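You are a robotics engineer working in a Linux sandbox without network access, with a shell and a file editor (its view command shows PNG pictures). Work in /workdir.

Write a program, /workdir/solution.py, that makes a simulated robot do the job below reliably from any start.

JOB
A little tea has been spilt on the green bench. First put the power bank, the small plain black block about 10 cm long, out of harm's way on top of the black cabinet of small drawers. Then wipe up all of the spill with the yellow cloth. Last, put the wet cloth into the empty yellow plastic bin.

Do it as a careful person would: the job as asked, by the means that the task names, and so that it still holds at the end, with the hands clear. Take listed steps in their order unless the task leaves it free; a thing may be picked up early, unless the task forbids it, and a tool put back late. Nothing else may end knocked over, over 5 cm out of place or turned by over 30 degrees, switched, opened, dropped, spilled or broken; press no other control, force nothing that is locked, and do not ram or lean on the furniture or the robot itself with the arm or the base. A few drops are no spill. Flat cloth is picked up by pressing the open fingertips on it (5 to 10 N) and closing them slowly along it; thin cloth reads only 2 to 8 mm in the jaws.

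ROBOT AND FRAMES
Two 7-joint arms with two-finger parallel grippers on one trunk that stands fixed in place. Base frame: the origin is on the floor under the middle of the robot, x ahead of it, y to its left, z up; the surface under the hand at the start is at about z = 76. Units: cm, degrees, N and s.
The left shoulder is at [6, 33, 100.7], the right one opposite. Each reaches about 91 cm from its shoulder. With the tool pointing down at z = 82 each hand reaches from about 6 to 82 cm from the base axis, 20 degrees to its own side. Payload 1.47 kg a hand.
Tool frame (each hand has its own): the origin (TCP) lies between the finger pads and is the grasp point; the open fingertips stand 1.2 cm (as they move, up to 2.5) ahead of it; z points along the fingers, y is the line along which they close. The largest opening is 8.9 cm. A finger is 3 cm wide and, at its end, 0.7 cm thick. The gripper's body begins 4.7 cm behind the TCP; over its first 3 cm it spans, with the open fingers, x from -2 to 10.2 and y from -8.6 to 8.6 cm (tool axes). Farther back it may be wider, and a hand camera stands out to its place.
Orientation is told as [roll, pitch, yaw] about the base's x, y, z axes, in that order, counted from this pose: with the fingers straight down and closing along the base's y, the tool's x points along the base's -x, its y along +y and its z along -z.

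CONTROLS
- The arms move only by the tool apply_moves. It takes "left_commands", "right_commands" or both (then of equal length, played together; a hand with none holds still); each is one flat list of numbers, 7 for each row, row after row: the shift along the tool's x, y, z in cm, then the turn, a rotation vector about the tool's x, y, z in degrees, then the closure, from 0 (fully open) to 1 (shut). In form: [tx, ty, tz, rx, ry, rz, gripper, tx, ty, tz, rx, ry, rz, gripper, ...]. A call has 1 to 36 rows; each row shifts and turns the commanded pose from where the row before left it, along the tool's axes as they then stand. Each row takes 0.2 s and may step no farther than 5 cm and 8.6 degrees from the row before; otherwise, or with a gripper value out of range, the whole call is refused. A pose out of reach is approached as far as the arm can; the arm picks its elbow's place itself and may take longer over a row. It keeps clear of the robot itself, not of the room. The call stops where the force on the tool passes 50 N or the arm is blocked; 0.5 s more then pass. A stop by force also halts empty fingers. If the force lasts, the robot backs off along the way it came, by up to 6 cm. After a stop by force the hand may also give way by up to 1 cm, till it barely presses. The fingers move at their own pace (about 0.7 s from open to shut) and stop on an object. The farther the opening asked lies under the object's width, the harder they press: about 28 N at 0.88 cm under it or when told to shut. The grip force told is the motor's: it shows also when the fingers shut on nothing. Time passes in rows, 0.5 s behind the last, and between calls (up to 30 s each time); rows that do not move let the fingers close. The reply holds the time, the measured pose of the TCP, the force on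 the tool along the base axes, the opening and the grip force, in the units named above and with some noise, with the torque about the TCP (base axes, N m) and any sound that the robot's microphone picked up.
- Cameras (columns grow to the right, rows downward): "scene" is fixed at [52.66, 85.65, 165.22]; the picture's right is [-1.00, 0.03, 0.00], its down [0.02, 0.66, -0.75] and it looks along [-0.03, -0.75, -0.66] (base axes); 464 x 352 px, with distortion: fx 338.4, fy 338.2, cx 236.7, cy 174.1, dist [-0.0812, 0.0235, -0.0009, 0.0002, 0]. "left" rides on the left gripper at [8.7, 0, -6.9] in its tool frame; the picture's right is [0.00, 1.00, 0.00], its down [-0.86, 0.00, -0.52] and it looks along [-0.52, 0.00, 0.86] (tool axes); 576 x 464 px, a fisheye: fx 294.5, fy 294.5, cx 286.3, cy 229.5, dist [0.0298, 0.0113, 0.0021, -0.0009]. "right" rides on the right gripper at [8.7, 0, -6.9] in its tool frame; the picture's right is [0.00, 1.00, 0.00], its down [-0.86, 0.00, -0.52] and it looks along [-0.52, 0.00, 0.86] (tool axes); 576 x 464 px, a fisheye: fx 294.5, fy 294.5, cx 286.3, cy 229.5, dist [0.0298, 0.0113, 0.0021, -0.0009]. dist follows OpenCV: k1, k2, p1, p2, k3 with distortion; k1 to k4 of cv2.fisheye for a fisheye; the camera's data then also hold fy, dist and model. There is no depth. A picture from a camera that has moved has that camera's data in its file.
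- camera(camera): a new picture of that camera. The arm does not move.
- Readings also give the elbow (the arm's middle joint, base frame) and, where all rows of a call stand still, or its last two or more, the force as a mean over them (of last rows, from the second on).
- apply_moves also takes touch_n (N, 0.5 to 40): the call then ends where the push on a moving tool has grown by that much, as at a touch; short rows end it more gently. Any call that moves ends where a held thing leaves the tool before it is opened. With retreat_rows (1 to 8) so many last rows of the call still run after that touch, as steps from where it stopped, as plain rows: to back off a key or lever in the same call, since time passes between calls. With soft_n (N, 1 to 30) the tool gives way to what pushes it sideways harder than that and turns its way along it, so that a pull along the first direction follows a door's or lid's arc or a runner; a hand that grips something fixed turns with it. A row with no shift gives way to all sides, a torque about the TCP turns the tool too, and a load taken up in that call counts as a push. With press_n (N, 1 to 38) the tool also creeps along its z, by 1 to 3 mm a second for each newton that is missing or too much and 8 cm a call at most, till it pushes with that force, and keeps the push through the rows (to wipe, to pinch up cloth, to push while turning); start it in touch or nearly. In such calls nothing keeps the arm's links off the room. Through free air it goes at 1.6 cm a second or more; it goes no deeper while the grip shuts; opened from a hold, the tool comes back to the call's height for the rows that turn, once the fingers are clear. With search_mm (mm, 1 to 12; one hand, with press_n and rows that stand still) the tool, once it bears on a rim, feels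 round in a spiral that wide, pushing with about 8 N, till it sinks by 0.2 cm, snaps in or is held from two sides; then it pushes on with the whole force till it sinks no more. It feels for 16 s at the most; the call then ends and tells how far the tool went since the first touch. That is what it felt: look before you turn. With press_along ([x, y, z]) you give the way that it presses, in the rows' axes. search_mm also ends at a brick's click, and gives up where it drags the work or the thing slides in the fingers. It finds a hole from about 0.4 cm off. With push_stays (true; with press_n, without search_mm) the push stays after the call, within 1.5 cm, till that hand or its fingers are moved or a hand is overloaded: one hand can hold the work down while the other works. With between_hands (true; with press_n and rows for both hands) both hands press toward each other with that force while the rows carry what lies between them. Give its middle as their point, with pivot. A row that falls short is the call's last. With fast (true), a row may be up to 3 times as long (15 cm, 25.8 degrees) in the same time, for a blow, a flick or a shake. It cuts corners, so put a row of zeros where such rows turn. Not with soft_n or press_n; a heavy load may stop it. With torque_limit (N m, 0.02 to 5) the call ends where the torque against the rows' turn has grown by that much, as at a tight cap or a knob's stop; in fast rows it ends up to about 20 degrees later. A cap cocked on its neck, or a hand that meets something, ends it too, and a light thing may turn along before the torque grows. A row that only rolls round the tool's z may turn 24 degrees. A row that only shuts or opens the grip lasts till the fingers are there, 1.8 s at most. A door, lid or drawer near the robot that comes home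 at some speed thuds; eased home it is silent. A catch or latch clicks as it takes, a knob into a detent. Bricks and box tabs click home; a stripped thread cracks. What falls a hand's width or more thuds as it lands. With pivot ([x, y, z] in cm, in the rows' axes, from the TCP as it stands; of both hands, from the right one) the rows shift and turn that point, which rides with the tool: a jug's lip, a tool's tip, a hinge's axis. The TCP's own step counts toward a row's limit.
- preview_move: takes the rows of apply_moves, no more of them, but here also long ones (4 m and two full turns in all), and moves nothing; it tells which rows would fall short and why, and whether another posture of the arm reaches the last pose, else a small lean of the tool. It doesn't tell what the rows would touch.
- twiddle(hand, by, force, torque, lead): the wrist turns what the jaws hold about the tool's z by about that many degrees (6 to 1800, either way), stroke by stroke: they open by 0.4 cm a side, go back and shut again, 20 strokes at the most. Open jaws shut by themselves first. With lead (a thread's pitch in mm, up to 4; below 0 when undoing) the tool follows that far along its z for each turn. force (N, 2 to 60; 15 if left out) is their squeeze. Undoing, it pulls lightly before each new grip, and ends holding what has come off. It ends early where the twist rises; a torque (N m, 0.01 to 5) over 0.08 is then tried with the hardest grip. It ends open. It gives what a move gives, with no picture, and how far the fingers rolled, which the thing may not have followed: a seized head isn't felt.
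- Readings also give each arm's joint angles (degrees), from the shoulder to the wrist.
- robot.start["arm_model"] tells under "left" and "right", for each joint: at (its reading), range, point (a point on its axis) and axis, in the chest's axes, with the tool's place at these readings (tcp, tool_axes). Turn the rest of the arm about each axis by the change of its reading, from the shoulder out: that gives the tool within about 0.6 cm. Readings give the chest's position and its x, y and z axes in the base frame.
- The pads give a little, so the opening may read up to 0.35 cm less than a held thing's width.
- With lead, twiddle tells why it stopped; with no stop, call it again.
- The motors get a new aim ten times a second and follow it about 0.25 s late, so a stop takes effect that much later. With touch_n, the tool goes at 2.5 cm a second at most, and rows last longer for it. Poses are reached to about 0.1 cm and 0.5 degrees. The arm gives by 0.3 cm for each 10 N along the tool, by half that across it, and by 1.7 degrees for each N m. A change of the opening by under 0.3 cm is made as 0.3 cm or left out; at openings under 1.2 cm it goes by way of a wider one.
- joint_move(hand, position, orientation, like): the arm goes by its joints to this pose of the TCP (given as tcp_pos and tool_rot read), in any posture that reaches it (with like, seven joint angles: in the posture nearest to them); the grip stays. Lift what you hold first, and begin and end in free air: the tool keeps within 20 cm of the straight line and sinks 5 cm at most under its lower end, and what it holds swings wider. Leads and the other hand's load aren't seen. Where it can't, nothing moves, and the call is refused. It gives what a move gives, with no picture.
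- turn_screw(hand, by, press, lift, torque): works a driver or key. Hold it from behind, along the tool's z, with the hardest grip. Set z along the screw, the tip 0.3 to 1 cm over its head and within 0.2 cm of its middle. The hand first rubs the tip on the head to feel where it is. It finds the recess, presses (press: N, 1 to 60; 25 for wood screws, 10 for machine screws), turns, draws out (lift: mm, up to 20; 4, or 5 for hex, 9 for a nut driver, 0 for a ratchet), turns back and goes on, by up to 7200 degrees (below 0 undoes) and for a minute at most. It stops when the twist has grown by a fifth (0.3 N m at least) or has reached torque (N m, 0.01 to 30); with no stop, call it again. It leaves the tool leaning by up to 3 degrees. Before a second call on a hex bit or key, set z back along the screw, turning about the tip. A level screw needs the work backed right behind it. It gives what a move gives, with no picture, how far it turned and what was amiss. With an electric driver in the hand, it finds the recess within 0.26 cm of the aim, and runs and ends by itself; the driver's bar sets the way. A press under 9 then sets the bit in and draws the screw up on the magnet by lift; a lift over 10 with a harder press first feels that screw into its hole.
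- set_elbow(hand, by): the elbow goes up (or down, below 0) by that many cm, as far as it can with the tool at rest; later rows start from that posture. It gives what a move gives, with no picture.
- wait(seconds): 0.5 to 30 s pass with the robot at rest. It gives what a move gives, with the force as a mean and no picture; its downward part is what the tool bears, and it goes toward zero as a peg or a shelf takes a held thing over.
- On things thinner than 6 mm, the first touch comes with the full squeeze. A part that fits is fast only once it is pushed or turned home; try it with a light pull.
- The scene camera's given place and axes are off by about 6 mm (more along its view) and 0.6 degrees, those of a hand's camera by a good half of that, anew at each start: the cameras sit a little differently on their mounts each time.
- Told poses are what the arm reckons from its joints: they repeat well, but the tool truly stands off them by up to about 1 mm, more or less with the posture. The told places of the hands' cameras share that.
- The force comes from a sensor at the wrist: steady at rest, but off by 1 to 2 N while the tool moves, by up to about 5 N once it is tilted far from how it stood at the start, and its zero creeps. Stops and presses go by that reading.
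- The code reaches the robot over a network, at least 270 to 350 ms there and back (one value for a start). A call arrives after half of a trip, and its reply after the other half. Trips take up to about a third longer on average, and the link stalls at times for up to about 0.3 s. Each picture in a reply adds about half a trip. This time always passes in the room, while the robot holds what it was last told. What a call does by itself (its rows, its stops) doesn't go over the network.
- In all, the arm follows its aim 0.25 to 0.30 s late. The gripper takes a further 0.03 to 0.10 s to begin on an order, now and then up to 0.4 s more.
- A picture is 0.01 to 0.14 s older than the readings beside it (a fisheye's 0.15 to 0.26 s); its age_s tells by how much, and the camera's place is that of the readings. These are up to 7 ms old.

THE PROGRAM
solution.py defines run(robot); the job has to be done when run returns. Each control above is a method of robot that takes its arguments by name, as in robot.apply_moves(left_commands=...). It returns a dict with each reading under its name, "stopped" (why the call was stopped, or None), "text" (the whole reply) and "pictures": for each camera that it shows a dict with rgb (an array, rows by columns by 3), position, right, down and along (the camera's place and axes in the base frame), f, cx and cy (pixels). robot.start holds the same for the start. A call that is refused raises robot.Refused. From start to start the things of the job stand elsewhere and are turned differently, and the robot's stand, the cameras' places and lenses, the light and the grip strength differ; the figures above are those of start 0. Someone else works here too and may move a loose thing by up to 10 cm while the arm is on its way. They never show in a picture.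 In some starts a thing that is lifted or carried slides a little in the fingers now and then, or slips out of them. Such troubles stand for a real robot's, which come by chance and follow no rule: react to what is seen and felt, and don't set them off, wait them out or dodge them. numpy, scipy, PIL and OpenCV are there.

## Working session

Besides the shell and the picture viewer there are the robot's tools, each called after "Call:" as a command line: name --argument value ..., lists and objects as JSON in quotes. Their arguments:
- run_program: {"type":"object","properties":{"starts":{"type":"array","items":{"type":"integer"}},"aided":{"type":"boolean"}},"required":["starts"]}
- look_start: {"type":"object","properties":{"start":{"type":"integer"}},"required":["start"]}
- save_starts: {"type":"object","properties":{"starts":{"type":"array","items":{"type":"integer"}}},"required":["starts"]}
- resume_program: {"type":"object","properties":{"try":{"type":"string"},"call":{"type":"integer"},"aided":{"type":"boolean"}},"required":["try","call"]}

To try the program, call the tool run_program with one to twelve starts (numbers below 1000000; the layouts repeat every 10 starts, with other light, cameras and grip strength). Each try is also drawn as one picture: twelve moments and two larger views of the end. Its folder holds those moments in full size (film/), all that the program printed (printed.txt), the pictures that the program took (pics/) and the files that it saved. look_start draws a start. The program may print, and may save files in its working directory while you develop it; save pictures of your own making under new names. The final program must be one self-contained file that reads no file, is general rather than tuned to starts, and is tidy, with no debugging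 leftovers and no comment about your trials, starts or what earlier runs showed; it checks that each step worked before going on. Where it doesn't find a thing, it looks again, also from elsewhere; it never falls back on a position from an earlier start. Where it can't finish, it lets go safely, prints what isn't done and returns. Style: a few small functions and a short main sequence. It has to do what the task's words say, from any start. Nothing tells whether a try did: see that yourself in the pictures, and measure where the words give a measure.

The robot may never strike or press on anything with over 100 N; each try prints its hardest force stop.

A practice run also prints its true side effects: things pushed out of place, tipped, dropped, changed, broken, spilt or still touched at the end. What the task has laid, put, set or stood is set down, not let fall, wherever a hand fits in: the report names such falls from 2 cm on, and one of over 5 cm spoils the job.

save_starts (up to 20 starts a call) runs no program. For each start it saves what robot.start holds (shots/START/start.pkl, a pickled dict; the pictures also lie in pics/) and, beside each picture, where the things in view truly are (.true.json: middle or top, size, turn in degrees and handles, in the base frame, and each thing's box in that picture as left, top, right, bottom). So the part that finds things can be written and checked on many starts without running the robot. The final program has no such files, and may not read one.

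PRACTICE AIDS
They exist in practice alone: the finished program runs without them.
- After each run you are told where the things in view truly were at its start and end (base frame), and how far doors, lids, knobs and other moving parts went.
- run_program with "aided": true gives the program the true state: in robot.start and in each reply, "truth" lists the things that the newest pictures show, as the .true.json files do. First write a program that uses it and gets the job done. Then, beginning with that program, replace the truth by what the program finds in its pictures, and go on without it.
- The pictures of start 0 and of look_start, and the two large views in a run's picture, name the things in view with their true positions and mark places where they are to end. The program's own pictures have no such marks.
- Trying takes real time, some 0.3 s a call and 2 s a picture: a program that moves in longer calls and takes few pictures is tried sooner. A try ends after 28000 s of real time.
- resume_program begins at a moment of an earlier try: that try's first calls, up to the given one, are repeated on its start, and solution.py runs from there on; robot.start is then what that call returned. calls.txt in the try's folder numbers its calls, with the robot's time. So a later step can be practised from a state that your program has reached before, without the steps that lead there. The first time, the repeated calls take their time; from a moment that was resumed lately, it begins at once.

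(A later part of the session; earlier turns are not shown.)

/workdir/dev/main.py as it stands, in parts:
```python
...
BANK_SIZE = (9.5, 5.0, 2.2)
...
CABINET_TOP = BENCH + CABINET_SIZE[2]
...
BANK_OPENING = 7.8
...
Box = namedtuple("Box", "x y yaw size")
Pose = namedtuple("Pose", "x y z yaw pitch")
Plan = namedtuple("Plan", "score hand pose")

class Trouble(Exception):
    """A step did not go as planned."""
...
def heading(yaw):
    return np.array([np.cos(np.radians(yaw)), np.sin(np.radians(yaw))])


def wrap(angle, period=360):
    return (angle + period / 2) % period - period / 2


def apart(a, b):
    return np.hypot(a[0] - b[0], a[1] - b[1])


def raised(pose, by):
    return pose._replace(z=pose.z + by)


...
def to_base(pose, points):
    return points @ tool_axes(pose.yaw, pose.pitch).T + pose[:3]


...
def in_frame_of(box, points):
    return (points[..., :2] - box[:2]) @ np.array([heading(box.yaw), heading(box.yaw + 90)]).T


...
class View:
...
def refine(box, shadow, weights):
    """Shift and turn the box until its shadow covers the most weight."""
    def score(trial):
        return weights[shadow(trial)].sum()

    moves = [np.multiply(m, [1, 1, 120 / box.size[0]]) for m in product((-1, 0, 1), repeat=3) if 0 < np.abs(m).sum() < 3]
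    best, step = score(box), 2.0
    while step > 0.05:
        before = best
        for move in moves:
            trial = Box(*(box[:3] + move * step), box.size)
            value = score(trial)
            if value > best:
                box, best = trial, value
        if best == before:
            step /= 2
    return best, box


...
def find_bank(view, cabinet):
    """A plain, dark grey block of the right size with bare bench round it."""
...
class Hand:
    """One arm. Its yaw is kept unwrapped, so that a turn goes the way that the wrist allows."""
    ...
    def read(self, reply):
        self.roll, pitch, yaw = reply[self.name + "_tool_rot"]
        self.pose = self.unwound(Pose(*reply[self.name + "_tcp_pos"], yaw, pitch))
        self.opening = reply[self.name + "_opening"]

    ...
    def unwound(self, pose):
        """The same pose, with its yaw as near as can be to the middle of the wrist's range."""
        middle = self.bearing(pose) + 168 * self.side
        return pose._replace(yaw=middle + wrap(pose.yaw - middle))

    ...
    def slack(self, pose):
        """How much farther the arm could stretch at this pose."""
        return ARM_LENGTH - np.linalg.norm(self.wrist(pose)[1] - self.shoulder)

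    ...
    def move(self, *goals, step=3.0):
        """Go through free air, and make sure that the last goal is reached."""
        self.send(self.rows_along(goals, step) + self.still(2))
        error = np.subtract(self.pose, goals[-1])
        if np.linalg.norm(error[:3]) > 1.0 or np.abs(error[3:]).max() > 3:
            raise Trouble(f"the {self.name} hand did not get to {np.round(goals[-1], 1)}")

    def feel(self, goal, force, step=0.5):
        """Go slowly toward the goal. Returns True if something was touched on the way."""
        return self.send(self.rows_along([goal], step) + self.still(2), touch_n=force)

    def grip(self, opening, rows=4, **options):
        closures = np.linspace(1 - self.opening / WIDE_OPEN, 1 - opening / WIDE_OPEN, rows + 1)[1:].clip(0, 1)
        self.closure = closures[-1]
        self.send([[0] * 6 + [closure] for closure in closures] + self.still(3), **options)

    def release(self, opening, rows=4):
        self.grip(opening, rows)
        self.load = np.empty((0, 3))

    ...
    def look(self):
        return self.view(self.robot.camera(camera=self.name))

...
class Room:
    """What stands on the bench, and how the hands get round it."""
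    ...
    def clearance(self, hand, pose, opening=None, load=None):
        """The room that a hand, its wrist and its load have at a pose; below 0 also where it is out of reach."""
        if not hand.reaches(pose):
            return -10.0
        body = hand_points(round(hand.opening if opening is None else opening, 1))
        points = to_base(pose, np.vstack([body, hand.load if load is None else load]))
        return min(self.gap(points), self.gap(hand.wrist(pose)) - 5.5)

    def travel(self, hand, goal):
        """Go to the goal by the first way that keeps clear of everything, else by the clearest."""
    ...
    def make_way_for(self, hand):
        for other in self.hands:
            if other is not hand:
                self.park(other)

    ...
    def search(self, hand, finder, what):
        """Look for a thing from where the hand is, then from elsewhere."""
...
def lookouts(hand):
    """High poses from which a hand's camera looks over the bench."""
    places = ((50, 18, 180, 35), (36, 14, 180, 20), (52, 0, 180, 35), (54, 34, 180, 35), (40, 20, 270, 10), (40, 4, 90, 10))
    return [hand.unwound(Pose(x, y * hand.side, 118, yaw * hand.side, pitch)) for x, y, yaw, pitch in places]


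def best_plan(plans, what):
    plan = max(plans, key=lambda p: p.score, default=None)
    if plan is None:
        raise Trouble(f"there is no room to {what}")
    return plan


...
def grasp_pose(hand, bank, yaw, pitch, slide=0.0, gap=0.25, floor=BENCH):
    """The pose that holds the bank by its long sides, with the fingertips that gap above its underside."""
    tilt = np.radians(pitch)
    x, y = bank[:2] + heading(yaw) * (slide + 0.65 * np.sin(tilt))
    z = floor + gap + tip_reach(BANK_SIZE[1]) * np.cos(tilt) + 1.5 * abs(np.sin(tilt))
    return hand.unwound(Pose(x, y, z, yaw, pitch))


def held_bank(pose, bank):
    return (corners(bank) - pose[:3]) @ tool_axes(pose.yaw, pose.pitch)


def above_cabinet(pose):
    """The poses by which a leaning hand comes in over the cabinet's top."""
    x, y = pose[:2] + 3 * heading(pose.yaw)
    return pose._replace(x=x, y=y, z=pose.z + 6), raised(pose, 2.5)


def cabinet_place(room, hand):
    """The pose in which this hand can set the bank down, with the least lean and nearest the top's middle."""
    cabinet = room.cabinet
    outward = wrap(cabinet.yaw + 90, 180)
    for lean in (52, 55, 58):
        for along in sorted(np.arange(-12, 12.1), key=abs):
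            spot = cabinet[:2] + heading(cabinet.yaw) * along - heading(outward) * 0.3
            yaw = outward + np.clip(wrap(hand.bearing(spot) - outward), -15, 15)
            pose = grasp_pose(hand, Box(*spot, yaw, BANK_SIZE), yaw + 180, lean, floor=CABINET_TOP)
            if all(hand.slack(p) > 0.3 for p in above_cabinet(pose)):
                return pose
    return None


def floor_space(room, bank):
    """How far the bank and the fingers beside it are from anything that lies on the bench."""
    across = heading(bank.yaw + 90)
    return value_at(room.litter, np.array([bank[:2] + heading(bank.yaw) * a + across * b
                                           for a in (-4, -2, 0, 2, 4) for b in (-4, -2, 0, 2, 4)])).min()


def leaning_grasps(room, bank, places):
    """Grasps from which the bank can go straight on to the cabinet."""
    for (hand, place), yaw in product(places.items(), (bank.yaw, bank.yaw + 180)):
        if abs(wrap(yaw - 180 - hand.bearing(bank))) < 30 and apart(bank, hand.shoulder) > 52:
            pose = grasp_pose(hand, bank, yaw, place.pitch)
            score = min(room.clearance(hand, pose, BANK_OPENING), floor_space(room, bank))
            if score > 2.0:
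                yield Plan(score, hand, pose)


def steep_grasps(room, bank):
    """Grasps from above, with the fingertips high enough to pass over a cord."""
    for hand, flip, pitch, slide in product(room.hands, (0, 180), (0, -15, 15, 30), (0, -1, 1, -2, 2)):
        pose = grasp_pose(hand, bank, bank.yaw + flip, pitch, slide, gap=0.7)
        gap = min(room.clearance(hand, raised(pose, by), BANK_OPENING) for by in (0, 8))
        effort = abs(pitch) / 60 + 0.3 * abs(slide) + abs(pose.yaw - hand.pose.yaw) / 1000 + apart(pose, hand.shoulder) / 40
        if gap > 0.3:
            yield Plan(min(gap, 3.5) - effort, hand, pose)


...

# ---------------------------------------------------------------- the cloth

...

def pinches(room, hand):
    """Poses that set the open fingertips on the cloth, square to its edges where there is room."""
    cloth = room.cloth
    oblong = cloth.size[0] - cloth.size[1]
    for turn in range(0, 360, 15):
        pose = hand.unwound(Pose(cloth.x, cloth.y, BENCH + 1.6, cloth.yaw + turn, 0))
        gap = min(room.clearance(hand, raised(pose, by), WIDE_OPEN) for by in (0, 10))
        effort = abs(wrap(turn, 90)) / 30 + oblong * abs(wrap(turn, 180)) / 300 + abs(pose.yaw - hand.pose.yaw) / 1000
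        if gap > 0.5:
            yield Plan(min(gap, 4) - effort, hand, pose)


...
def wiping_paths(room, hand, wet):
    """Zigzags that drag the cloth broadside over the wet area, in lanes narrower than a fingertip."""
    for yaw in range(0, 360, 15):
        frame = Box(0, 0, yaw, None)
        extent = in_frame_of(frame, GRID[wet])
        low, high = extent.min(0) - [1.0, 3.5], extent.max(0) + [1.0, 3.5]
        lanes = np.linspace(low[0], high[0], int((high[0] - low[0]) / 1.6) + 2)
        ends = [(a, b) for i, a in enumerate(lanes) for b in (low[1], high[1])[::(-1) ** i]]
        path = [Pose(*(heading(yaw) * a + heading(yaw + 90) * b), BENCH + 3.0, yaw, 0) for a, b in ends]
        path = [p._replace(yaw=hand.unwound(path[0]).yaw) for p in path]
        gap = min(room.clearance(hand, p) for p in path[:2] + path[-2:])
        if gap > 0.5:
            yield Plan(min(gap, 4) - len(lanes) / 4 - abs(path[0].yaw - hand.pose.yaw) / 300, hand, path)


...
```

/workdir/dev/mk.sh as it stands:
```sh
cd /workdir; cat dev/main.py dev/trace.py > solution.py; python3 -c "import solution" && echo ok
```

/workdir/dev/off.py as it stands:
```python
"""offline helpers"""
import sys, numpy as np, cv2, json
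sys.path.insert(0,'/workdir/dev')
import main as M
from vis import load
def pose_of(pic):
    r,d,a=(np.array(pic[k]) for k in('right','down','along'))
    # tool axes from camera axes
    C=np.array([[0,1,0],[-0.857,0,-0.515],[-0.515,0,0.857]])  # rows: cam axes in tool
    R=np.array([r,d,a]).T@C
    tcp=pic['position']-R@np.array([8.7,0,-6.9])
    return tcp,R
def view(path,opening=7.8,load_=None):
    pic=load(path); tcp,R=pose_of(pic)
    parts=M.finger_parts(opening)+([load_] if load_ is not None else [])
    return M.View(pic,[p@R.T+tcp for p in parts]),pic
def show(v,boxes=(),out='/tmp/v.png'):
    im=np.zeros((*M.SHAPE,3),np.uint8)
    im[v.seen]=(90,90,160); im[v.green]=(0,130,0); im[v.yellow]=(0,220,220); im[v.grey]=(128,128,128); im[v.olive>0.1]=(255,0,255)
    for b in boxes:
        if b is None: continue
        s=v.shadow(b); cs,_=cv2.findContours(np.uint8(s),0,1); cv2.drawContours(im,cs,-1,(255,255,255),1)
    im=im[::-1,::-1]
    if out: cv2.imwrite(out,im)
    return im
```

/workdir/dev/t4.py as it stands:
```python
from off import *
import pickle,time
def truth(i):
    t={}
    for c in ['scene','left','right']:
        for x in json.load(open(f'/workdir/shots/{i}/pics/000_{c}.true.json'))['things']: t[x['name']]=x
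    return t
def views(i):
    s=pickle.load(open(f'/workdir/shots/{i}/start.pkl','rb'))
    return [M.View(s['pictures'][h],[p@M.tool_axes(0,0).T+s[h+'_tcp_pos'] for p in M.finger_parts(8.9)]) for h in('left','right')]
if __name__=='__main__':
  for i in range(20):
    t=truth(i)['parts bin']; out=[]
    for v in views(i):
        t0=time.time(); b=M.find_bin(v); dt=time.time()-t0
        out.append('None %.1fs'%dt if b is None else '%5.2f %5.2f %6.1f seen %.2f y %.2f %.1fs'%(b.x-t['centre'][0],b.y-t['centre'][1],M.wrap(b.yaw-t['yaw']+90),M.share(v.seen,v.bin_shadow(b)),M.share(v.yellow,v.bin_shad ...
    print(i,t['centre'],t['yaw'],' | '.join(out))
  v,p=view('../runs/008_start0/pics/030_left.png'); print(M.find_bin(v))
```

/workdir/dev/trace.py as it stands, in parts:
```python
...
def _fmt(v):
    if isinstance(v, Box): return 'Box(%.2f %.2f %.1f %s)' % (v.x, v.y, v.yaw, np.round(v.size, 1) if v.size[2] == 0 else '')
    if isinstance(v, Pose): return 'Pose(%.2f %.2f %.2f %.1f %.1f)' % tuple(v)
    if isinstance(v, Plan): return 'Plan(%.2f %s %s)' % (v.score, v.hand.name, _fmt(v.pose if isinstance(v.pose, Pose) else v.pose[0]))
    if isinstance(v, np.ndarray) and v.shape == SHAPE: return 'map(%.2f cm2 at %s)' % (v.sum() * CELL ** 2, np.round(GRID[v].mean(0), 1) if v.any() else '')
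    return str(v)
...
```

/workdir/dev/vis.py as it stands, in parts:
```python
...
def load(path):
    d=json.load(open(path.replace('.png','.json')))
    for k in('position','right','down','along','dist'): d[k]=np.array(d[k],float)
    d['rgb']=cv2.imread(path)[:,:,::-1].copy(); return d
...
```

Call:
run_program --starts '[0]' --aided true

```text
start 0: the program ran to its end; ended at 174 s after 74 calls; force stops 0; side effects: none; picture: runs/009_start0/film.png
truly, at the start (base frame, cm): power bank middle [53.7, 35.0, 77.1], turned 107.0 degrees; parts cabinet top top [83.5, 3.0, 106.0], turned -90.0 degrees; microfibre cloth middle [34.4, 2.7, 76.3], its own corners [[28.5, 9.0, 76.5], [28.4, -2.6, 76.5], [39.9, -3.5, 76.3], [40.1, 8.2, 76.3]], 100% lying open; parts bin middle [60.7, -2.5, 82.2], turned 38.0 degrees
truly, at the end (base frame, cm): power bank middle [60.2, 33.4, 77.1], turned 49.0 degrees; parts cabinet top top [83.5, 3.0, 106.0], turned -90.0 degrees; microfibre cloth middle [34.4, 2.7, 76.3], its own corners [[28.5, 9.0, 76.5], [28.4, -2.6, 76.5], [39.9, -3.5, 76.3], [40.1, 8.2, 76.3]], 100% lying open; parts bin middle [60.7, -2.5, 82.2], turned 38.0 degrees; earphone jack middle [46.6, 35.0, 76.3], turned -90.0 degrees; earphone cord middle [36.1, 41.2, 76.1]; third left parts cabinet drawer middle [83.0, 17.5, 86.2], slid to 0.0 (shut 0.0, open 12.5); second left parts cabinet drawer middle [83.0, 17.5, 93.5], slid to 0.0 (shut 0.0, open 12.5); bottom left parts cabinet drawer middle [83.0, 17.5, 78.9], slid to 0.0 (shut 0.0, open 12.5); used blue glove middle [36.7, 52.0, 81.3]; teal scrap pail middle [36.4, 52.4, 81.3], turned -90.0 degrees; top left parts cabinet drawer middle [83.0, 17.5, 100.8], slid to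 0.0 (shut 0.0, open 12.5); third second parts cabinet drawer middle [83.0, 7.8, 86.2], slid to 0.0 (shut 0.0, open 12.5); second second parts cabinet drawer middle [83.0, 7.8, 93.5], slid to 0.0 (shut 0.0, open 12.5); bottom second parts cabinet drawer middle [83.0, 7.8, 78.9], slid to 0.0 (shut 0.0, open 12.5); tea bottle middle [43.3, 65.7, 85.0], turned -162.0 degrees
truly, parts that move: top left parts cabinet drawer slides from 0 (shut) to 125 (open) mm: 0 at the start, 0 to 0 on the way, 0 at the end; top second parts cabinet drawer slides from 0 (shut) to 125 (open) mm: 0 at the start, 0 to 0 on the way, 0 at the end; second left parts cabinet drawer slides from 0 (shut) to 125 (open) mm: 0 at the start, 0 to 0 on the way, 0 at the end; top third parts cabinet drawer slides from 0 (shut) to 125 (open) mm: 0 at the start, 0 to 0 on the way, 0 at the end; second second parts cabinet drawer slides from 0 (shut) to 125 (open) mm: 0 at the start, 0 to 0 on the way, 0 at the end; third left parts cabinet drawer slides from 0 (shut) to 125 (open) mm: 0 at the start, 0 to 0 on the way, 0 at the end; bottom left parts cabinet drawer slides from 0 (shut) to 125 (open) mm: 0 at the start, 0 to 0 on the way, 0 at the end; bottom second parts cabinet drawer slides from 0 (shut) to 125 (open) mm: 0 at the start, 0 to 0 on the way, 0 at the end
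.89 F [0.0, 0.4, -0.7] j [56, 62, -7, 62, 12, 3, -5]  
   cabinet_place  -> Pose(81.64 3.45 108.82 165.4 52.0)
   cabinet_place  -> Pose(81.64 3.19 108.82 -164.6 52.0)
   best_plan ['take the power bank'] -> Plan(5.85 right Pose(59.67 32.90 78.82 -131.1 52.0))
61 t146 r n4  [59.67, 32.89, 87.36] [0.4, 51.9, -131.1] o 7.81 F [0.4, 0.3, -0.6] j [56, 62, -7, 62, 12, 3, -5]  
62 t148 r n3  [59.69, 32.89, 86.82] [-0.1, 52.3, -131.0] o 7.81 F [0.0, 0.2, -0.8] j [55, 63, -6, 62, 12, 2, -6]  
63 camera right [('power bank', [60.1, 33.4, 77.1], 49.0), ('microfibre', [34.4, 2.7, 76.3], None), ('parts bin', [60.7, -2.5, 82.2], 38.0)]
   find_bin  -> None
   find_bank  -> Box(60.16 33.33 48.9 )
   best_plan ['take the power bank'] -> Plan(5.82 right Pose(59.82 32.95 78.82 -131.1 52.0))
64 t150 r n4  [59.78, 32.95, 82.3] [-0.2, 51.7, -131.0] o 7.81 F [0.1, 0.3, -0.8] j [54, 68, -5, 58, 12, 0, -6]  
65 t153 r n9 {'touch_n': 6} [59.82, 32.96, 78.93] [0.4, 52.0, -131.0] o 7.81 F [0.1, 0.4, -0.7] j [55, 74, -6, 55, 12, 0, -4]  
66 camera right [('power bank', [60.1, 33.4, 77.1], 49.0), ('microfibre', [34.4, 2.7, 76.3], None), ('parts bin', [60.7, -2.5, 82.2], 38.0)]
   find_bank  -> Box(60.22 33.29 48.9 )
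67 t157 r n7  [59.81, 32.98, 78.95] [0.3, 52.1, -131.0] o 4.99 F [-0.5, 0.2, 1.0] j [55, 74, -6, 55, 12, 0, -4]  
68 t158 r n4  [59.8, 32.97, 78.94] [0.4, 52.2, -131.0] o 4.99 F [-0.7, -1.2, 3.3] j [55, 74, -6, 55, 12, -1, -4]  
69 t160 r n6  [59.8, 33.0, 83.85] [-0.1, 52.2, -131.0] o 4.99 F [0.0, 0.2, -2.1] j [54, 67, -5, 59, 12, 1, -5]  
trouble: no clear way for the right hand to [  59.8   33.   114.8 -164.6   52. ]
70 t163 l n4  [35.91, 35.95, 119.92] [0.0, -0.1, 89.9] o 8.89 F [0.3, 0.4, -0.2] j [24, -30, -18, 104, -9, 104, -84]  
71 t167 r n14 {'touch_n': 5} [59.9, 33.0, 78.95] [0.0, 52.4, -130.9] o 4.99 F [0.3, 0.2, -0.9] j [54, 74, -4, 54, 11, -1, -5] stopped in row 10 (right hand): the force on the tool changed by as much as was asked; the commanded pose now  
72 t170 r n7  [59.85, 32.93, 78.94] [-0.6, 52.1, -131.3] o 8.03 F [0.1, 0.5, -0.9] j [54, 74, -4, 55, 11, -1, -5]  
73 t172 r n5  [59.81, 33.0, 87.01] [0.5, 52.1, -131.0] o 8.03 F [0.2, 0.6, -1.0] j [56, 63, -7, 61, 11, 3, -3]  
74 t174 r n4  [59.82, 33.0, 86.99] [0.5, 52.1, -131.0] o 8.89 F [0.2, 0.4, -1.0] j [56, 63, -7, 61, 11, 3, -3]  
Stopped: no clear way for the right hand to [  59.8   33.   114.8 -164.6   52. ]
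Not done: put the power bank on the cabinet; wipe up the spill; put the cloth in the bin
```

```bash
cd /workdir && sed -n 14,120p runs/009_start0/printed.txt | cut -c1-200 | grep -v "^ *find_bin"
```

```text
   cabinet_place  -> Pose(81.64 3.45 108.82 165.4 52.0)
   cabinet_place  -> Pose(81.64 3.19 108.82 -164.6 52.0)
   best_plan ['take the power bank'] -> Plan(2.25 left Pose(52.99 34.86 78.96 108.2 0.0))
4 t18 l n4  [50.06, 18.02, 118.06] [0.1, 35.0, -179.8] o 7.81 F [-0.2, 0.0, -0.5] j [27, -25, -2, 119, -18, 54, 31]  
5 t23 l n17  [52.99, 34.83, 86.95] [0.0, -0.1, 108.0] o 7.81 F [0.4, 0.3, -0.2] j [38, 9, -41, 125, 8, 47, -80]  
6 camera left [('power bank', [53.7, 35.0, 77.1], 107.0), ('microfibre', [34.4, 2.7, 76.3], None), ('parts bin', [60.7, -2.5, 82.2], 38.0)]
   find_bank  -> Box(53.12 35.41 108.9 )
   best_plan ['take the power bank'] -> Plan(2.32 left Pose(53.12 35.41 78.96 108.9 0.0))
7 t25 l n4  [53.09, 35.48, 82.45] [0.1, -0.2, 109.0] o 7.81 F [0.3, 0.3, -0.2] j [35, 16, -38, 126, 14, 41, -84]  
8 t28 l n9 {'touch_n': 6} [53.16, 35.32, 78.96] [-0.3, 0.0, 109.1] o 7.81 F [0.2, 0.3, -0.1] j [34, 21, -37, 127, 21, 37, -88]  
9 camera left [('power bank', [53.7, 35.0, 77.1], 107.0), ('microfibre', [34.4, 2.7, 76.3], None), ('parts bin', [60.7, -2.5, 82.2], 38.0)]
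   find_bank  -> Box(53.07 35.35 105.8 )
10 t32 l n7  [53.22, 35.35, 79.06] [-0.3, 0.3, 109.0] o 4.99 F [1.3, 0.4, 2.7] j [33, 21, -36, 127, 21, 37, -89]  
11 t33 l n4  [53.19, 35.35, 79.06] [-0.3, 0.3, 108.9] o 4.99 F [0.8, 0.1, 3.2] j [34, 21, -36, 127, 21, 37, -89]  
   best_plan ['lay the power bank down'] -> Plan(5.57 left Pose(59.95 33.94 79.06 51.1 0.3))
12 t36 l n6  [53.16, 35.4, 83.96] [0.0, 0.2, 109.0] o 4.99 F [0.6, 0.1, -1.7] j [36, 14, -40, 126, 13, 43, -83]  
13 t40 l n13  [59.96, 33.88, 84.02] [0.1, 0.6, 51.1] o 4.99 F [-0.2, 0.1, -1.7] j [24, 24, -27, 109, 15, 49, -140]  
14 t41 l n4  [59.93, 33.94, 80.54] [-0.1, 0.2, 51.1] o 4.99 F [0.3, 0.4, -1.6] j [23, 28, -26, 111, 17, 44, -141]  
15 t44 l n12 {'touch_n': 5} [59.98, 33.93, 79.35] [-0.1, 0.2, 51.1] o 4.99 F [0.4, 0.6, -1.8] j [22, 29, -25, 111, 17, 43, -142] stopped in row 7 (left hand): the force on the tool changed by as much 
16 t46 l n7  [59.93, 33.93, 79.31] [-0.2, 0.1, 51.1] o 7.81 F [0.4, 0.4, -0.1] j [22, 29, -25, 111, 17, 43, -142]  
17 t48 l n5  [59.99, 33.93, 87.38] [0.2, 0.4, 51.1] o 7.81 F [0.3, 0.4, -0.1] j [23, 21, -27, 107, 12, 54, -138]  
   best_plan ['take the power bank'] -> Plan(6.13 right Pose(59.64 33.63 78.82 -128.9 52.0))
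18 t52 l n16  [35.9, 35.95, 119.93] [0.0, -0.1, 89.9] o 7.81 F [0.3, 0.7, -0.4] j [24, -30, -18, 104, -9, 104, -83]  
19 t54 r n4  [36.01, -36.0, 119.95] [0.1, 0.0, -89.9] o 7.81 F [0.4, 0.1, 0.1] j [12, -28, -11, 104, -5, 103, -88]  
20 t61 r n29  [59.56, 33.58, 86.77] [-0.1, 51.7, -128.9] o 7.81 F [0.3, 0.4, -0.8] j [55, 64, -5, 59, 16, 5, -12]  
21 camera right [('power bank', [59.7, 33.5, 77.1], 51.0), ('microfibre', [34.4, 2.7, 76.3], None), ('parts bin', [60.7, -2.5, 82.2], 38.0)]
   find_bank  -> Box(59.78 33.43 51.3 )
   best_plan ['take the power bank'] -> Plan(5.80 right Pose(59.46 33.03 78.82 -128.7 52.0))
22 t63 r n4  [59.5, 33.08, 82.33] [0.1, 52.3, -128.8] o 7.81 F [0.2, 0.2, -0.7] j [53, 68, -2, 59, 16, 0, -13]  
23 t66 r n10 {'touch_n': 6} [59.52, 33.01, 78.84] [0.1, 52.2, -128.3] o 7.81 F [0.3, 0.4, -0.7] j [52, 73, 0, 55, 15, -1, -14]  
24 camera right [('power bank', [59.7, 33.5, 77.1], 51.0), ('microfibre', [34.4, 2.7, 76.3], None), ('parts bin', [60.7, -2.5, 82.2], 38.0)]
   find_bank  -> None
25 t70 r n7  [59.58, 33.04, 78.89] [0.0, 52.2, -128.4] o 4.99 F [0.0, -0.3, 0.0] j [52, 73, 0, 55, 15, -1, -14]  
26 t72 r n4  [59.56, 33.05, 78.89] [-0.1, 52.2, -128.3] o 4.99 F [-0.3, -0.4, -0.5] j [52, 73, 0, 55, 15, -1, -14]  
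27 t74 r n6  [59.51, 33.1, 83.85] [0.0, 52.1, -128.8] o 4.99 F [0.3, 0.3, -2.6] j [54, 66, -2, 60, 15, 1, -12]  
trouble: no clear way for the right hand to [  59.5   33.1  114.8 -164.6   52. ]
28 t77 l n4  [35.91, 35.95, 119.92] [0.0, -0.1, 89.9] o 8.89 F [0.3, 0.5, -0.1] j [24, -30, -18, 104, -9, 104, -84]  
29 t80 r n14 {'touch_n': 5} [59.59, 33.06, 78.87] [0.0, 52.2, -128.8] o 4.99 F [0.2, 0.5, -1.0] j [53, 73, -1, 55, 15, -1, -12] stopped in row 10 (right hand): the force on the tool changed by as much
30 t83 r n7  [59.49, 33.04, 78.9] [0.4, 51.9, -128.5] o 7.96 F [0.2, 0.4, -0.7] j [53, 73, -2, 55, 15, -1, -12]  
31 t85 r n5  [59.51, 33.0, 86.89] [-0.1, 52.1, -128.4] o 7.96 F [0.1, 0.3, -0.9] j [53, 62, -2, 62, 14, 2, -12]  
32 t87 r n4  [59.52, 32.99, 86.88] [-0.1, 52.1, -128.4] o 8.84 F [0.1, 0.4, -0.9] j [53, 62, -2, 62, 14, 2, -12]  
   cabinet_place  -> Pose(81.64 3.45 108.82 165.4 52.0)
   cabinet_place  -> Pose(81.64 3.19 108.82 -164.6 52.0)
   best_plan ['take the power bank'] -> Plan(5.80 right Pose(59.46 33.03 78.82 -128.7 52.0))
33 t89 r n4  [59.52, 32.99, 86.87] [-0.1, 52.1, -128.4] o 7.77 F [0.1, 0.3, -0.8] j [53, 62, -2, 62, 14, 2, -12]  
34 t90 r n3  [59.48, 33.02, 86.87] [-0.1, 52.1, -128.9] o 7.77 F [0.3, 0.4, -0.7] j [54, 62, -3, 62, 14, 2, -11]  
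35 camera right [('power bank', [59.9, 33.5, 77.1], 50.0), ('microfibre', [34.4, 2.7, 76.3], None), ('parts bin', [60.7, -2.5, 82.2], 38.0)]
   find_bank  -> Box(59.88 33.37 48.9 )
   best_plan ['take the power bank'] -> Plan(5.97 right Pose(59.54 32.98 78.82 -131.1 52.0))
36 t93 r n4  [59.48, 32.99, 82.25] [-0.1, 51.8, -131.1] o 7.77 F [0.3, 0.2, -0.8] j [56, 68, -6, 59, 15, 0, -8]  
37 t96 r n9 {'touch_n': 6} [59.6, 32.96, 78.88] [-0.2, 51.8, -131.2] o 7.77 F [0.1, 0.3, -0.5] j [55, 73, -5, 55, 15, 0, -7]  
38 camera right [('power bank', [59.9, 33.5, 77.1], 50.0), ('microfibre', [34.4, 2.7, 76.3], None), ('parts bin', [60.7, -2.5, 82.2], 38.0)]
   find_bank  -> Box(60.01 33.32 48.9 )
39 t99 r n7  [59.58, 32.98, 78.9] [-0.1, 51.8, -131.0] o 5.04 F [-0.3, -1.3, 2.2] j [55, 73, -5, 55, 15, -1, -7]  
40 t101 r n4  [59.57, 32.98, 78.9] [0.0, 51.9, -131.0] o 4.99 F [-0.3, -0.4, 2.0] j [55, 73, -5, 55, 15, -1, -7]  
41 t103 r n6  [59.58, 32.97, 83.84] [0.0, 51.9, -131.0] o 4.99 F [0.0, 0.3, -2.4] j [56, 66, -6, 60, 15, 1, -7]  
trouble: no clear way for the right hand to [  59.6   33.   114.8 -164.6   52. ]
42 t106 l n4  [35.91, 35.95, 119.92] [0.0, -0.1, 89.9] o 8.89 F [0.4, 0.4, -0.2] j [24, -30, -18, 104, -9, 104, -84]  
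43 t109 r n14 {'touch_n': 5} [59.6, 32.97, 78.9] [0.0, 52.0, -131.0] o 4.99 F [0.2, 0.3, -0.8] j [55, 73, -5, 55, 14, -1, -7] stopped in row 9 (right hand): the force on the tool changed by as much as
44 t112 r n7  [59.58, 32.98, 78.89] [0.0, 52.0, -131.0] o 7.96 F [0.1, 0.3, -0.6] j [55, 73, -5, 55, 14, -1, -7]  
45 t114 r n5  [59.57, 32.99, 86.95] [0.0, 52.0, -131.0] o 7.96 F [0.1, 0.4, -0.9] j [56, 63, -7, 62, 14, 3, -6]  
46 t116 r n4  [59.57, 32.99, 86.95] [0.0, 52.0, -131.0] o 8.84 F [0.3, 0.5, -0.8] j [56, 63, -7, 62, 14, 3, -6]  
   cabinet_place  -> Pose(81.64 3.45 108.82 165.4 52.0)
   cabinet_place  -> Pose(81.64 3.19 108.82 -164.6 52.0)
   best_plan ['take the power bank'] -> Plan(5.97 right Pose(59.54 32.98 78.82 -131.1 52.0))
47 t118 r n4  [59.57, 32.99, 86.94] [0.0, 52.0, -131.0] o 7.77 F [0.2, 0.4, -0.9] j [56, 63, -7, 62, 14, 3, -6]  
48 t119 r n3  [59.58, 33.02, 86.86] [0.0, 52.0, -131.0] o 7.77 F [0.1, 0.5, -1.0] j [56, 63, -7, 62, 14, 3, -6]  
49 camera right [('power bank', [60.0, 33.4, 77.1], 50.0), ('microfibre', [34.4, 2.7, 76.3], None), ('parts bin', [60.7, -2.5, 82.2], 38.0)]
   find_bank  -> Box(60.01 33.28 48.9 )
   best_plan ['take the power bank'] -> Plan(5.85 right Pose(59.67 32.90 78.82 -131.1 52.0))
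50 t121 r n4  [59.63, 32.81, 82.23] [0.0, 52.0, -131.0] o 7.77 F [0.1, 0.5, -0.6] j [55, 68, -5, 60, 14, 0, -7]  
51 t124 r n9 {'touch_n': 6} [59.66, 32.94, 78.83] [0.0, 52.0, -131.0] o 7.77 F [0.0, 0.5, -0.8] j [55, 73, -5, 55, 13, -1, -6]  
52 camera right [('power bank', [60.0, 33.4, 77.1], 50.0), ('microfibre', [34.4, 2.7, 76.3], None), ('parts bin', [60.7, -2.5, 82.2], 38.0)]
   find_bank  -> Box(60.02 33.32 228.9 )
53 t128 r n7  [59.64, 32.86, 78.81] [0.0, 52.1, -130.9] o 4.99 F [0.9, 1.1, -0.4] j [54, 73, -5, 56, 13, -1, -7]  
54 t130 r n4  [59.64, 32.86, 78.81] [0.0, 52.1, -130.9] o 4.99 F [0.9, 1.0, -0.4] j [54, 73, -5, 56, 13, -1, -7]  
55 t132 r n6  [59.67, 32.9, 83.8] [-0.1, 52.0, -131.0] o 4.99 F [0.0, 0.4, -2.6] j [55, 66, -5, 60, 13, 1, -6]  
trouble: no clear way for the right hand to [  59.7   32.9  114.8 -164.6   52. ]
56 t135 l n4  [35.91, 35.95, 119.92] [0.0, -0.1, 89.9] o 8.89 F [0.5, 0.4, -0.3] j [24, -30, -18, 104, -9, 104, -84]  
57 t138 r n14 {'touch_n': 5} [59.7, 32.92, 79.35] [-0.1, 51.9, -131.0] o 4.99 F [-0.1, 0.2, -1.6] j [54, 73, -5, 56, 13, -1, -6] stopped in row 9 (right hand): the force on the tool changed by as much
58 t141 r n7  [59.66, 32.86, 79.41] [-0.1, 52.0, -131.0] o 7.96 F [0.2, 0.4, -0.7] j [54, 72, -5, 56, 13, -1, -6]  
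59 t142 r n5  [59.67, 32.88, 87.35] [0.4, 51.9, -131.1] o 7.92 F [0.2, 0.3, -0.8] j [56, 62, -7, 62, 12, 3, -5]  
60 t144 r n4  [59.67, 32.89, 87.36] [0.4, 51.9, -131.1] o 8.89 F [0.0, 0.4, -0.7] j [56, 62, -7, 62, 12, 3, -5]  
   cabinet_place  -> Pose(81.64 3.45 108.82 165.4 52.0)
   cabinet_place  -> Pose(81.64 3.19 108.82 -164.6 52.0)
   best_plan ['take the power bank'] -> Plan(5.85 right Pose(59.67 32.90 78.82 -131.1 52.0))
61 t146 r n4  [59.67, 32.89, 87.36] [0.4, 51.9, -131.1] o 7.81 F [0.4, 0.3, -0.6] j [56, 62, -7, 62, 12, 3, -5]  
62 t148 r n3  [59.69, 32.89, 86.82] [-0.1, 52.3, -131.0] o 7.81 F [0.0, 0.2, -0.8] j [55, 63, -6, 62, 12, 2, -6]  
63 camera right [('power bank', [60.1, 33.4, 77.1], 49.0), ('microfibre', [34.4, 2.7, 76.3], None), ('parts bin', [60.7, -2.5, 82.2], 38.0)]
   find_bank  -> Box(60.16 33.33 48.9 )
   best_plan ['take the power bank'] -> Plan(5.82 right Pose(59.82 32.95 78.82 -131.1 52.0))
64 t150 r n4  [59.78, 32.95, 82.3] [-0.2, 51.7, -131.0] o 7.81 F [0.1, 0.3, -0.8] j [54, 68, -5, 58, 12, 0, -6]  
65 t153 r n9 {'touch_n': 6} [59.82, 32.96, 78.93] [0.4, 52.0, -131.0] o 7.81 F [0.1, 0.4, -0.7] j [55, 74, -6, 55, 12, 0, -4]  
66 camera right [('power bank', [60.1, 33.4, 77.1], 49.0), ('microfibre', [34.4, 2.7, 76.3], None), ('parts bin', [60.7, -2.5, 82.2], 38.0)]
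   find_bank  -> Box(60.22 33.29 48.9 )
67 t157 r n7  [59.81, 32.98, 78.95] [0.3, 52.1, -131.0] o 4.99 F [-0.5, 0.2, 1.0] j [55, 74, -6, 55, 12, 0, -4]  
68 t158 r n4  [59.8, 32.97, 78.94] [0.4, 52.2, -131.0] o 4.99 F [-0.7, -1.2, 3.3] j [55, 74, -6, 55, 12, -1, -4]  
69 t160 r n6  [59.8, 33.0, 83.85] [-0.1, 52.2, -131.0] o 4.99 F [0.0, 0.2, -2.1] j [54, 67, -5, 59, 12, 1, -5]  
trouble: no clear way for the right hand to [  59.8   33.   114.8 -164.6   52. ]
70 t163 l n4  [35.91, 35.95, 119.92] [0.0, -0.1, 89.9] o 8.89 F [0.3, 0.4, -0.2] j [24, -30, -18, 104, -9, 104, -84]  
71 t167 r n14 {'touch_n': 5} [59.9, 33.0, 78.95] [0.0, 52.4, -130.9] o 4.99 F [0.3, 0.2, -0.9] j [54, 74, -4, 54, 11, -1, -5] stopped in row 10 (right hand): the force on the tool changed by as much a
72 t170 r n7  [59.85, 32.93, 78.94] [-0.6, 52.1, -131.3] o 8.03 F [0.1, 0.5, -0.9] j [54, 74, -4, 55, 11, -1, -5]  
```

```bash
cd /workdir/dev && python3 - <<'EOF'
s=open('main.py').read()
a=s.index("def leaning_grasps(room, bank, places):"); b=s.index("# ---------------------------------------------------------------- the cloth")
s=s[:a]+'''def leaning_grasps(room, hand, bank, lean):
    """Grasps from which the bank can go straight on to the cabinet."""
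    bearing = hand.bearing(bank)
    for yaw in (bank.yaw, bank.yaw + 180):
        if abs(wrap(yaw - 180 - bearing)) < 30 and abs(bearing) < 35 and apart(bank, hand.shoulder) > 52:
            pose = grasp_pose(hand, bank, yaw, lean)
            gap = min(room.clearance(hand, pose, BANK_OPENING), floor_space(room, bank))
            if gap > 2.0:
                yield Plan(gap, pose)


def steep_grasps(room, hand, bank):
    """Grasps from above, with the fingertips high enough to pass over a cord."""
    for flip, pitch, slide in product((0, 180), (0, -15, 15, 30), (0, -1, 1, -2, 2)):
        pose = grasp_pose(hand, bank, bank.yaw + flip, pitch, slide, gap=0.7)
        gap = min(room.clearance(hand, raised(pose, by), BANK_OPENING) for by in (0, 8))
        if gap > 0.3:
            yield Plan(min(gap, 3.5) - abs(pitch) / 60 - 0.3 * abs(slide) - abs(pose.yaw - hand.pose.yaw) / 1000, pose)


def resting_places(room, hand, lean):
    """Poses that lay the held bank on bare bench, pointing the way that the leaning hand needs."""
    offset = in_frame_of(room.bank._replace(yaw=hand.pose.yaw), np.array(hand.pose))
    for x, y in product(range(50, 74, 2), range(-40, 42, 2)):
        spot = Box(x, y, hand.bearing((x, y)), BANK_SIZE)
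        if floor_space(room, spot) < 3.5 or apart(spot, hand.shoulder) < 56:
            continue
        for grasp, flip in product(leaning_grasps(room, hand, spot, lean), (0, 180)):
            yaw = spot.yaw + flip
            pose = hand.unwound(Pose(*(spot[:2] + heading(yaw) * offset[0]), hand.pose.z, yaw, hand.pose.pitch))
            gap = min(grasp.score, *(room.clearance(hand, raised(pose, by), BANK_OPENING) for by in (0, 8)))
            if gap > 3.0:
                yield Plan(min(gap, 6) - apart(spot, room.bank) / 30 - abs(pose.yaw - hand.pose.yaw) / 300, pose)


def plan_grasp(room, hand, lean):
    return best(list(leaning_grasps(room, hand, room.bank, lean)) or steep_grasps(room, hand, room.bank), "take the power bank")


def holds_bank(hand):
    return abs(hand.opening - BANK_SIZE[1]) < 0.6


def take_bank(room, hand, lean):
    """Come near, look again until the bank is where the plan has it, then grip it."""
    def sighting(view):
        return find_bank(view, room.cabinet)

    room.make_way_for(hand)
    hand.release(BANK_OPENING, rows=1)
    for _ in range(5):
        room.travel(hand, raised(plan_grasp(room, hand, lean), 8))
        room.bank = room.search(hand, sighting, "the power bank")
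        pose = plan_grasp(room, hand, lean)
        change = np.abs(np.subtract(raised(pose, 8), hand.pose))
        if change[:3].max() < 2.5 and change[3:].max() < 16:
            break
    else:
        raise Trouble("the power bank does not stay in one place")

    hand.move(raised(pose, 3.5))
    blocked = hand.feel(pose, force=6)
    now = None if blocked else sighting(hand.look())
    if blocked or now and apart(now, room.bank) > 1.5:
        hand.move(raised(hand.pose, 8))
        raise Trouble("the power bank is not between the fingers")
    hand.grip(4.0)
    hand.grip(0.0, rows=1)
    hand.load = held_bank(hand.pose, room.bank)
    if not holds_bank(hand):
        raise Trouble("the fingers did not close on the power bank")


def set_down(hand, pose, opening):
    """Lower what is held until it rests at about that pose, and let go."""
    if not hand.feel(raised(pose, -1.5), force=5, step=0.3):
        raise Trouble("nothing bears what the hand sets down")
    hand.release(opening)


def turn_bank(room, hand, lean):
    """Lay the held bank where and how the leaning hand can take it."""
    pose = best(resting_places(room, hand, lean), "lay the power bank down")
    hand.move(raised(hand.pose, 5), step=1.5)
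    room.travel(hand, raised(pose, 5))
    hand.move(raised(pose, 1.5))
    if not holds_bank(hand):
        raise Trouble("the power bank slipped")
    room.bank = Box(*to_base(pose, hand.load).mean(0)[:2], pose.yaw, BANK_SIZE)
    set_down(hand, pose, BANK_OPENING)
    hand.move(raised(hand.pose, 8))


def lay_bank_on_cabinet(room, hand, place):
    """Carry the bank up over the free bench, then in over the cabinet, and set it down."""
    high, low = above_cabinet(place)
    hand.move(raised(hand.pose, 5), step=1.5)
    before = high._replace(x=min(hand.pose.x, place.x - 20), y=hand.pose.y)
    for stop in (before, high):
        room.travel(hand, stop)
        if not holds_bank(hand):
            raise Trouble("the power bank slipped")
    hand.look()
    hand.feel(low, force=5, step=1.0)
    set_down(hand, place, BANK_OPENING)
    hand.look()
    hand.move(raised(hand.pose, 2.5), high, step=1.5)
    hand.look()
    room.travel(hand, lookouts(hand)[0])
    if find_bank(hand.look(), room.cabinet):
        raise Trouble("the power bank is still on the bench")


def put_bank_away(room):
    for hand in sorted(room.hands, key=lambda hand: apart(room.bank, hand.shoulder)):
        if place := cabinet_place(room, hand):
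            break
    else:
        raise Trouble("the cabinet's top is out of reach")
    for _ in range(3):
        take_bank(room, hand, place.pitch)
        if hand.pose.pitch > 45:
            return lay_bank_on_cabinet(room, hand, place)
        turn_bank(room, hand, place.pitch)
    raise Trouble("the power bank cannot be laid so that the leaning hand takes it")


'''+s[b:]
s=s.replace('Plan = namedtuple("Plan", "score hand pose")','Plan = namedtuple("Plan", "score pose")')
s=s.replace(", hand, pose)\n\n\ndef pinches",", pose)\n\n\ndef pinches").replace("- effort, hand, pose)","- effort, pose)").replace("/ 300, hand, path)","/ 300, path)")
s=s.replace('''def best_plan(plans, what):
    plan = max(plans, key=lambda p: p.score, default=None)
    if plan is None:
        raise Trouble(f"there is no room to {what}")
    return plan
''','''def best(plans, what):
    plan = max(plans, key=lambda p: p.score, default=None)
    if plan is None:
        raise Trouble(f"there is no room to {what}")
    return plan.pose
''')
import re
s=re.sub(r'best_plan\((.*?"[^"]*")\)\.pose',r'best(\1)',s)
s=s.replace("best, step = score(box), 2.0","top, step = score(box), 2.0").replace("before = best\n","before = top\n").replace("if value > best:","if value > top:").replace("box, best = trial, value","box, top = trial, value").replace("if best == before:","if top == before:").replace("return best, box","return top, box")
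open('main.py','w').write(s)
t=open('trace.py').read()
t=t.replace("best_plan","best").replace("    if isinstance(v, Plan): return 'Plan(%.2f %s %s)' % (v.score, v.hand.name, _fmt(v.pose if isinstance(v.pose, Pose) else v.pose[0]))\n","    if isinstance(v, list): return '%d x %s' % (len(v), _fmt(v[0]))\n")
open('trace.py','w').write(t)
EOF
grep -n "best\|Plan(" main.py; sh mk.sh
cat > t5.py <<'EOF'
from t4 import *
class R: pass
for i in range(10):
    t=truth(i); s=pickle.load(open(f'/workdir/shots/{i}/start.pkl','rb')); r=R(); r.start=s
    hands=[M.Hand(r,'left'),M.Hand(r,'right')]; room=M.Room(hands)
    for dx in (0,1):
        room.cabinet=M.Box(t['parts cabinet top']['top'][0]+dx,t['parts cabinet top']['top'][1],90,M.CABINET_SIZE)
        print(i,room.cabinet[:2],np.round(M.cabinet_place(room,hands[0]) or 0,1),end=' | ')
    print()
EOF
python3 t5.py
```

```text
235:    """A box of that size for each large patch of its colour (pro), the best fit first."""
496:def best(plans, what):
570:                yield Plan(gap, pose)
579:            yield Plan(min(gap, 3.5) - abs(pitch) / 60 - 0.3 * abs(slide) - abs(pose.yaw - hand.pose.yaw) / 1000, pose)
594:                yield Plan(min(gap, 6) - apart(spot, room.bank) / 30 - abs(pose.yaw - hand.pose.yaw) / 300, pose)
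598:    return best(list(leaning_grasps(room, hand, room.bank, lean)) or steep_grasps(room, hand, room.bank), "take the power bank")
644:    pose = best(resting_places(room, hand, lean), "lay the power bank down")
702:            yield Plan(min(gap, 1.7) - abs(pitch) / 50 - abs(shift - 1.7) / 10 - abs(pose.yaw - hand.pose.yaw) / 2000, pose)
714:            yield Plan(min(gap, 4) - effort, pose)
722:        room.travel(hand, raised(best(pinches(room, hand), "take the cloth"), 9))
724:        pose = best(pinches(room, hand), "take the cloth")
751:            yield Plan(min(gap, 4) - len(lanes) / 4 - abs(path[0].yaw - hand.pose.yaw) / 300, path)
756:    path = best(wiping_paths(room, hand, wet), "wipe")
802:        room.travel(hand, raised(best(bin_poses(room, hand), "reach into the bin"), 17))
812:    pose = best(bin_poses(room, hand), "reach into the bin")
851:    """The hand that best reaches the cloth, the spill and the bin."""
ok
0 (83.5, 3.0) [ 82.7   3.1 108.8 165.   52. ] | 0 (84.5, 3.0) [ 83.7   3.1 108.8 165.   52. ] | 
1 (83.5, -2.0) [ 82.7  -1.9 108.8 165.   52. ] | 1 (84.5, -2.0) [8.370e+01 1.000e-01 1.088e+02 1.650e+02 5.200e+01] | 
2 (83.5, -2.0) [ 82.7  -1.9 108.8 165.   52. ] | 2 (84.5, -2.0) [8.370e+01 1.000e-01 1.088e+02 1.650e+02 5.200e+01] | 
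3 (83.5, -7.0) [ 82.7  -1.9 108.8 165.   52. ] | 3 (84.5, -7.0) [8.370e+01 1.000e-01 1.088e+02 1.650e+02 5.200e+01] | 
4 (83.5, -7.0) [ 82.7  -1.9 108.8 165.   52. ] | 4 (84.5, -7.0) [8.370e+01 1.000e-01 1.088e+02 1.650e+02 5.200e+01] | 
5 (88.5, 3.0) [ 87.7  10.1 108.8 165.   52. ] | 5 (89.5, 3.0) [ 88.7  14.1 108.8 167.1  52. ] | 
6 (83.5, -7.0) [ 82.7  -1.9 108.8 165.   52. ] | 6 (84.5, -7.0) [8.370e+01 1.000e-01 1.088e+02 1.650e+02 5.200e+01] | 
7 (88.5, -7.0) [ 87.7   5.1 108.7 165.   58. ] | 7 (89.5, -7.0) 0 | 
8 (83.5, -2.0) [ 82.7  -1.9 108.8 165.   52. ] | 8 (84.5, -2.0) [8.370e+01 1.000e-01 1.088e+02 1.650e+02 5.200e+01] | 
9 (83.5, 3.0) [ 82.7   3.1 108.8 165.   52. ] | 9 (84.5, 3.0) [ 83.7   3.1 108.8 165.   52. ] | 
```

```bash
cd /workdir/dev && wc -l main.py && python3 - <<'EOF'
s=open('main.py').read()
a=s.index("def cabinet_place(room, hand):"); b=s.index("def floor_space")
s=s[:a]+'''def cabinet_places(room, hand):
    """Poses in which this hand can set the bank down; a small lean and the top's middle are best."""
    cabinet = room.cabinet
    outward = wrap(cabinet.yaw + 90, 180)
    for lean, along, nearer in product((52, 55, 58), range(-14, 15), (0.2, 0.9, 1.6)):
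        spot = cabinet[:2] + heading(cabinet.yaw) * along - heading(outward) * nearer
        yaw = outward + np.clip(wrap(hand.bearing(spot) - outward), -15, 15)
        pose = grasp_pose(hand, Box(*spot, yaw, BANK_SIZE), yaw + 180, lean, floor=CABINET_TOP)
        if all(hand.slack(p) > 0.3 for p in above_cabinet(pose)):
            yield Plan(-lean / 3 - (along / 9) ** 2 - nearer, pose)


'''+s[b:]
old=s[s.index("    for hand in sorted(room.hands, key=lambda hand: apart(room.bank"):s.index("    for _ in range(3):\n        take_bank")]
s=s.replace(old,'''    hand = min(room.hands, key=lambda hand: (not any(cabinet_places(room, hand)), apart(room.bank, hand.shoulder)))
    place = best(cabinet_places(room, hand), "reach the cabinet's top")
''')
open('main.py','w').write(s)
t=open('trace.py').read().replace(" cabinet_place","")
open('trace.py','w').write(t)
t=open('t5.py').read().replace("np.round(M.cabinet_place(room,hands[0]) or 0,1)","np.round(M.best(M.cabinet_places(room,hands[0]),''),1).tolist()")
open('t5.py','w').write(t)
EOF
python3 t5.py; sh mk.sh
```

```text
871 main.py
0 (83.5, 3.0) [82.8, 3.1, 108.8, 165.0, 52.0] | 0 (84.5, 3.0) [83.8, 3.1, 108.8, 165.0, 52.0] | 
1 (83.5, -2.0) [82.8, -1.9, 108.8, 165.0, 52.0] | 1 (84.5, -2.0) [83.8, 0.1, 108.8, 165.0, 52.0] | 
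2 (83.5, -2.0) [82.8, -1.9, 108.8, 165.0, 52.0] | 2 (84.5, -2.0) [83.8, 0.1, 108.8, 165.0, 52.0] | 
3 (83.5, -7.0) [82.8, -1.9, 108.8, 165.0, 52.0] | 3 (84.5, -7.0) [83.8, 0.1, 108.8, 165.0, 52.0] | 
4 (83.5, -7.0) [82.8, -1.9, 108.8, 165.0, 52.0] | 4 (84.5, -7.0) [83.8, 0.1, 108.8, 165.0, 52.0] | 
5 (88.5, 3.0) [87.8, 11.1, 108.8, 165.0, 52.0] | 5 (89.5, 3.0) [88.1, 12.1, 108.8, 165.7, 52.0] | 
6 (83.5, -7.0) [82.8, -1.9, 108.8, 165.0, 52.0] | 6 (84.5, -7.0) [83.8, 0.1, 108.8, 165.0, 52.0] | 
7 (88.5, -7.0) [86.4, 6.1, 108.8, 165.0, 52.0] | 7 (89.5, -7.0) [87.4, 6.1, 108.8, 165.0, 55.0] | 
8 (83.5, -2.0) [82.8, -1.9, 108.8, 165.0, 52.0] | 8 (84.5, -2.0) [83.8, 0.1, 108.8, 165.0, 52.0] | 
9 (83.5, 3.0) [82.8, 3.1, 108.8, 165.0, 52.0] | 9 (84.5, 3.0) [83.8, 3.1, 108.8, 165.0, 52.0] | 
ok
```

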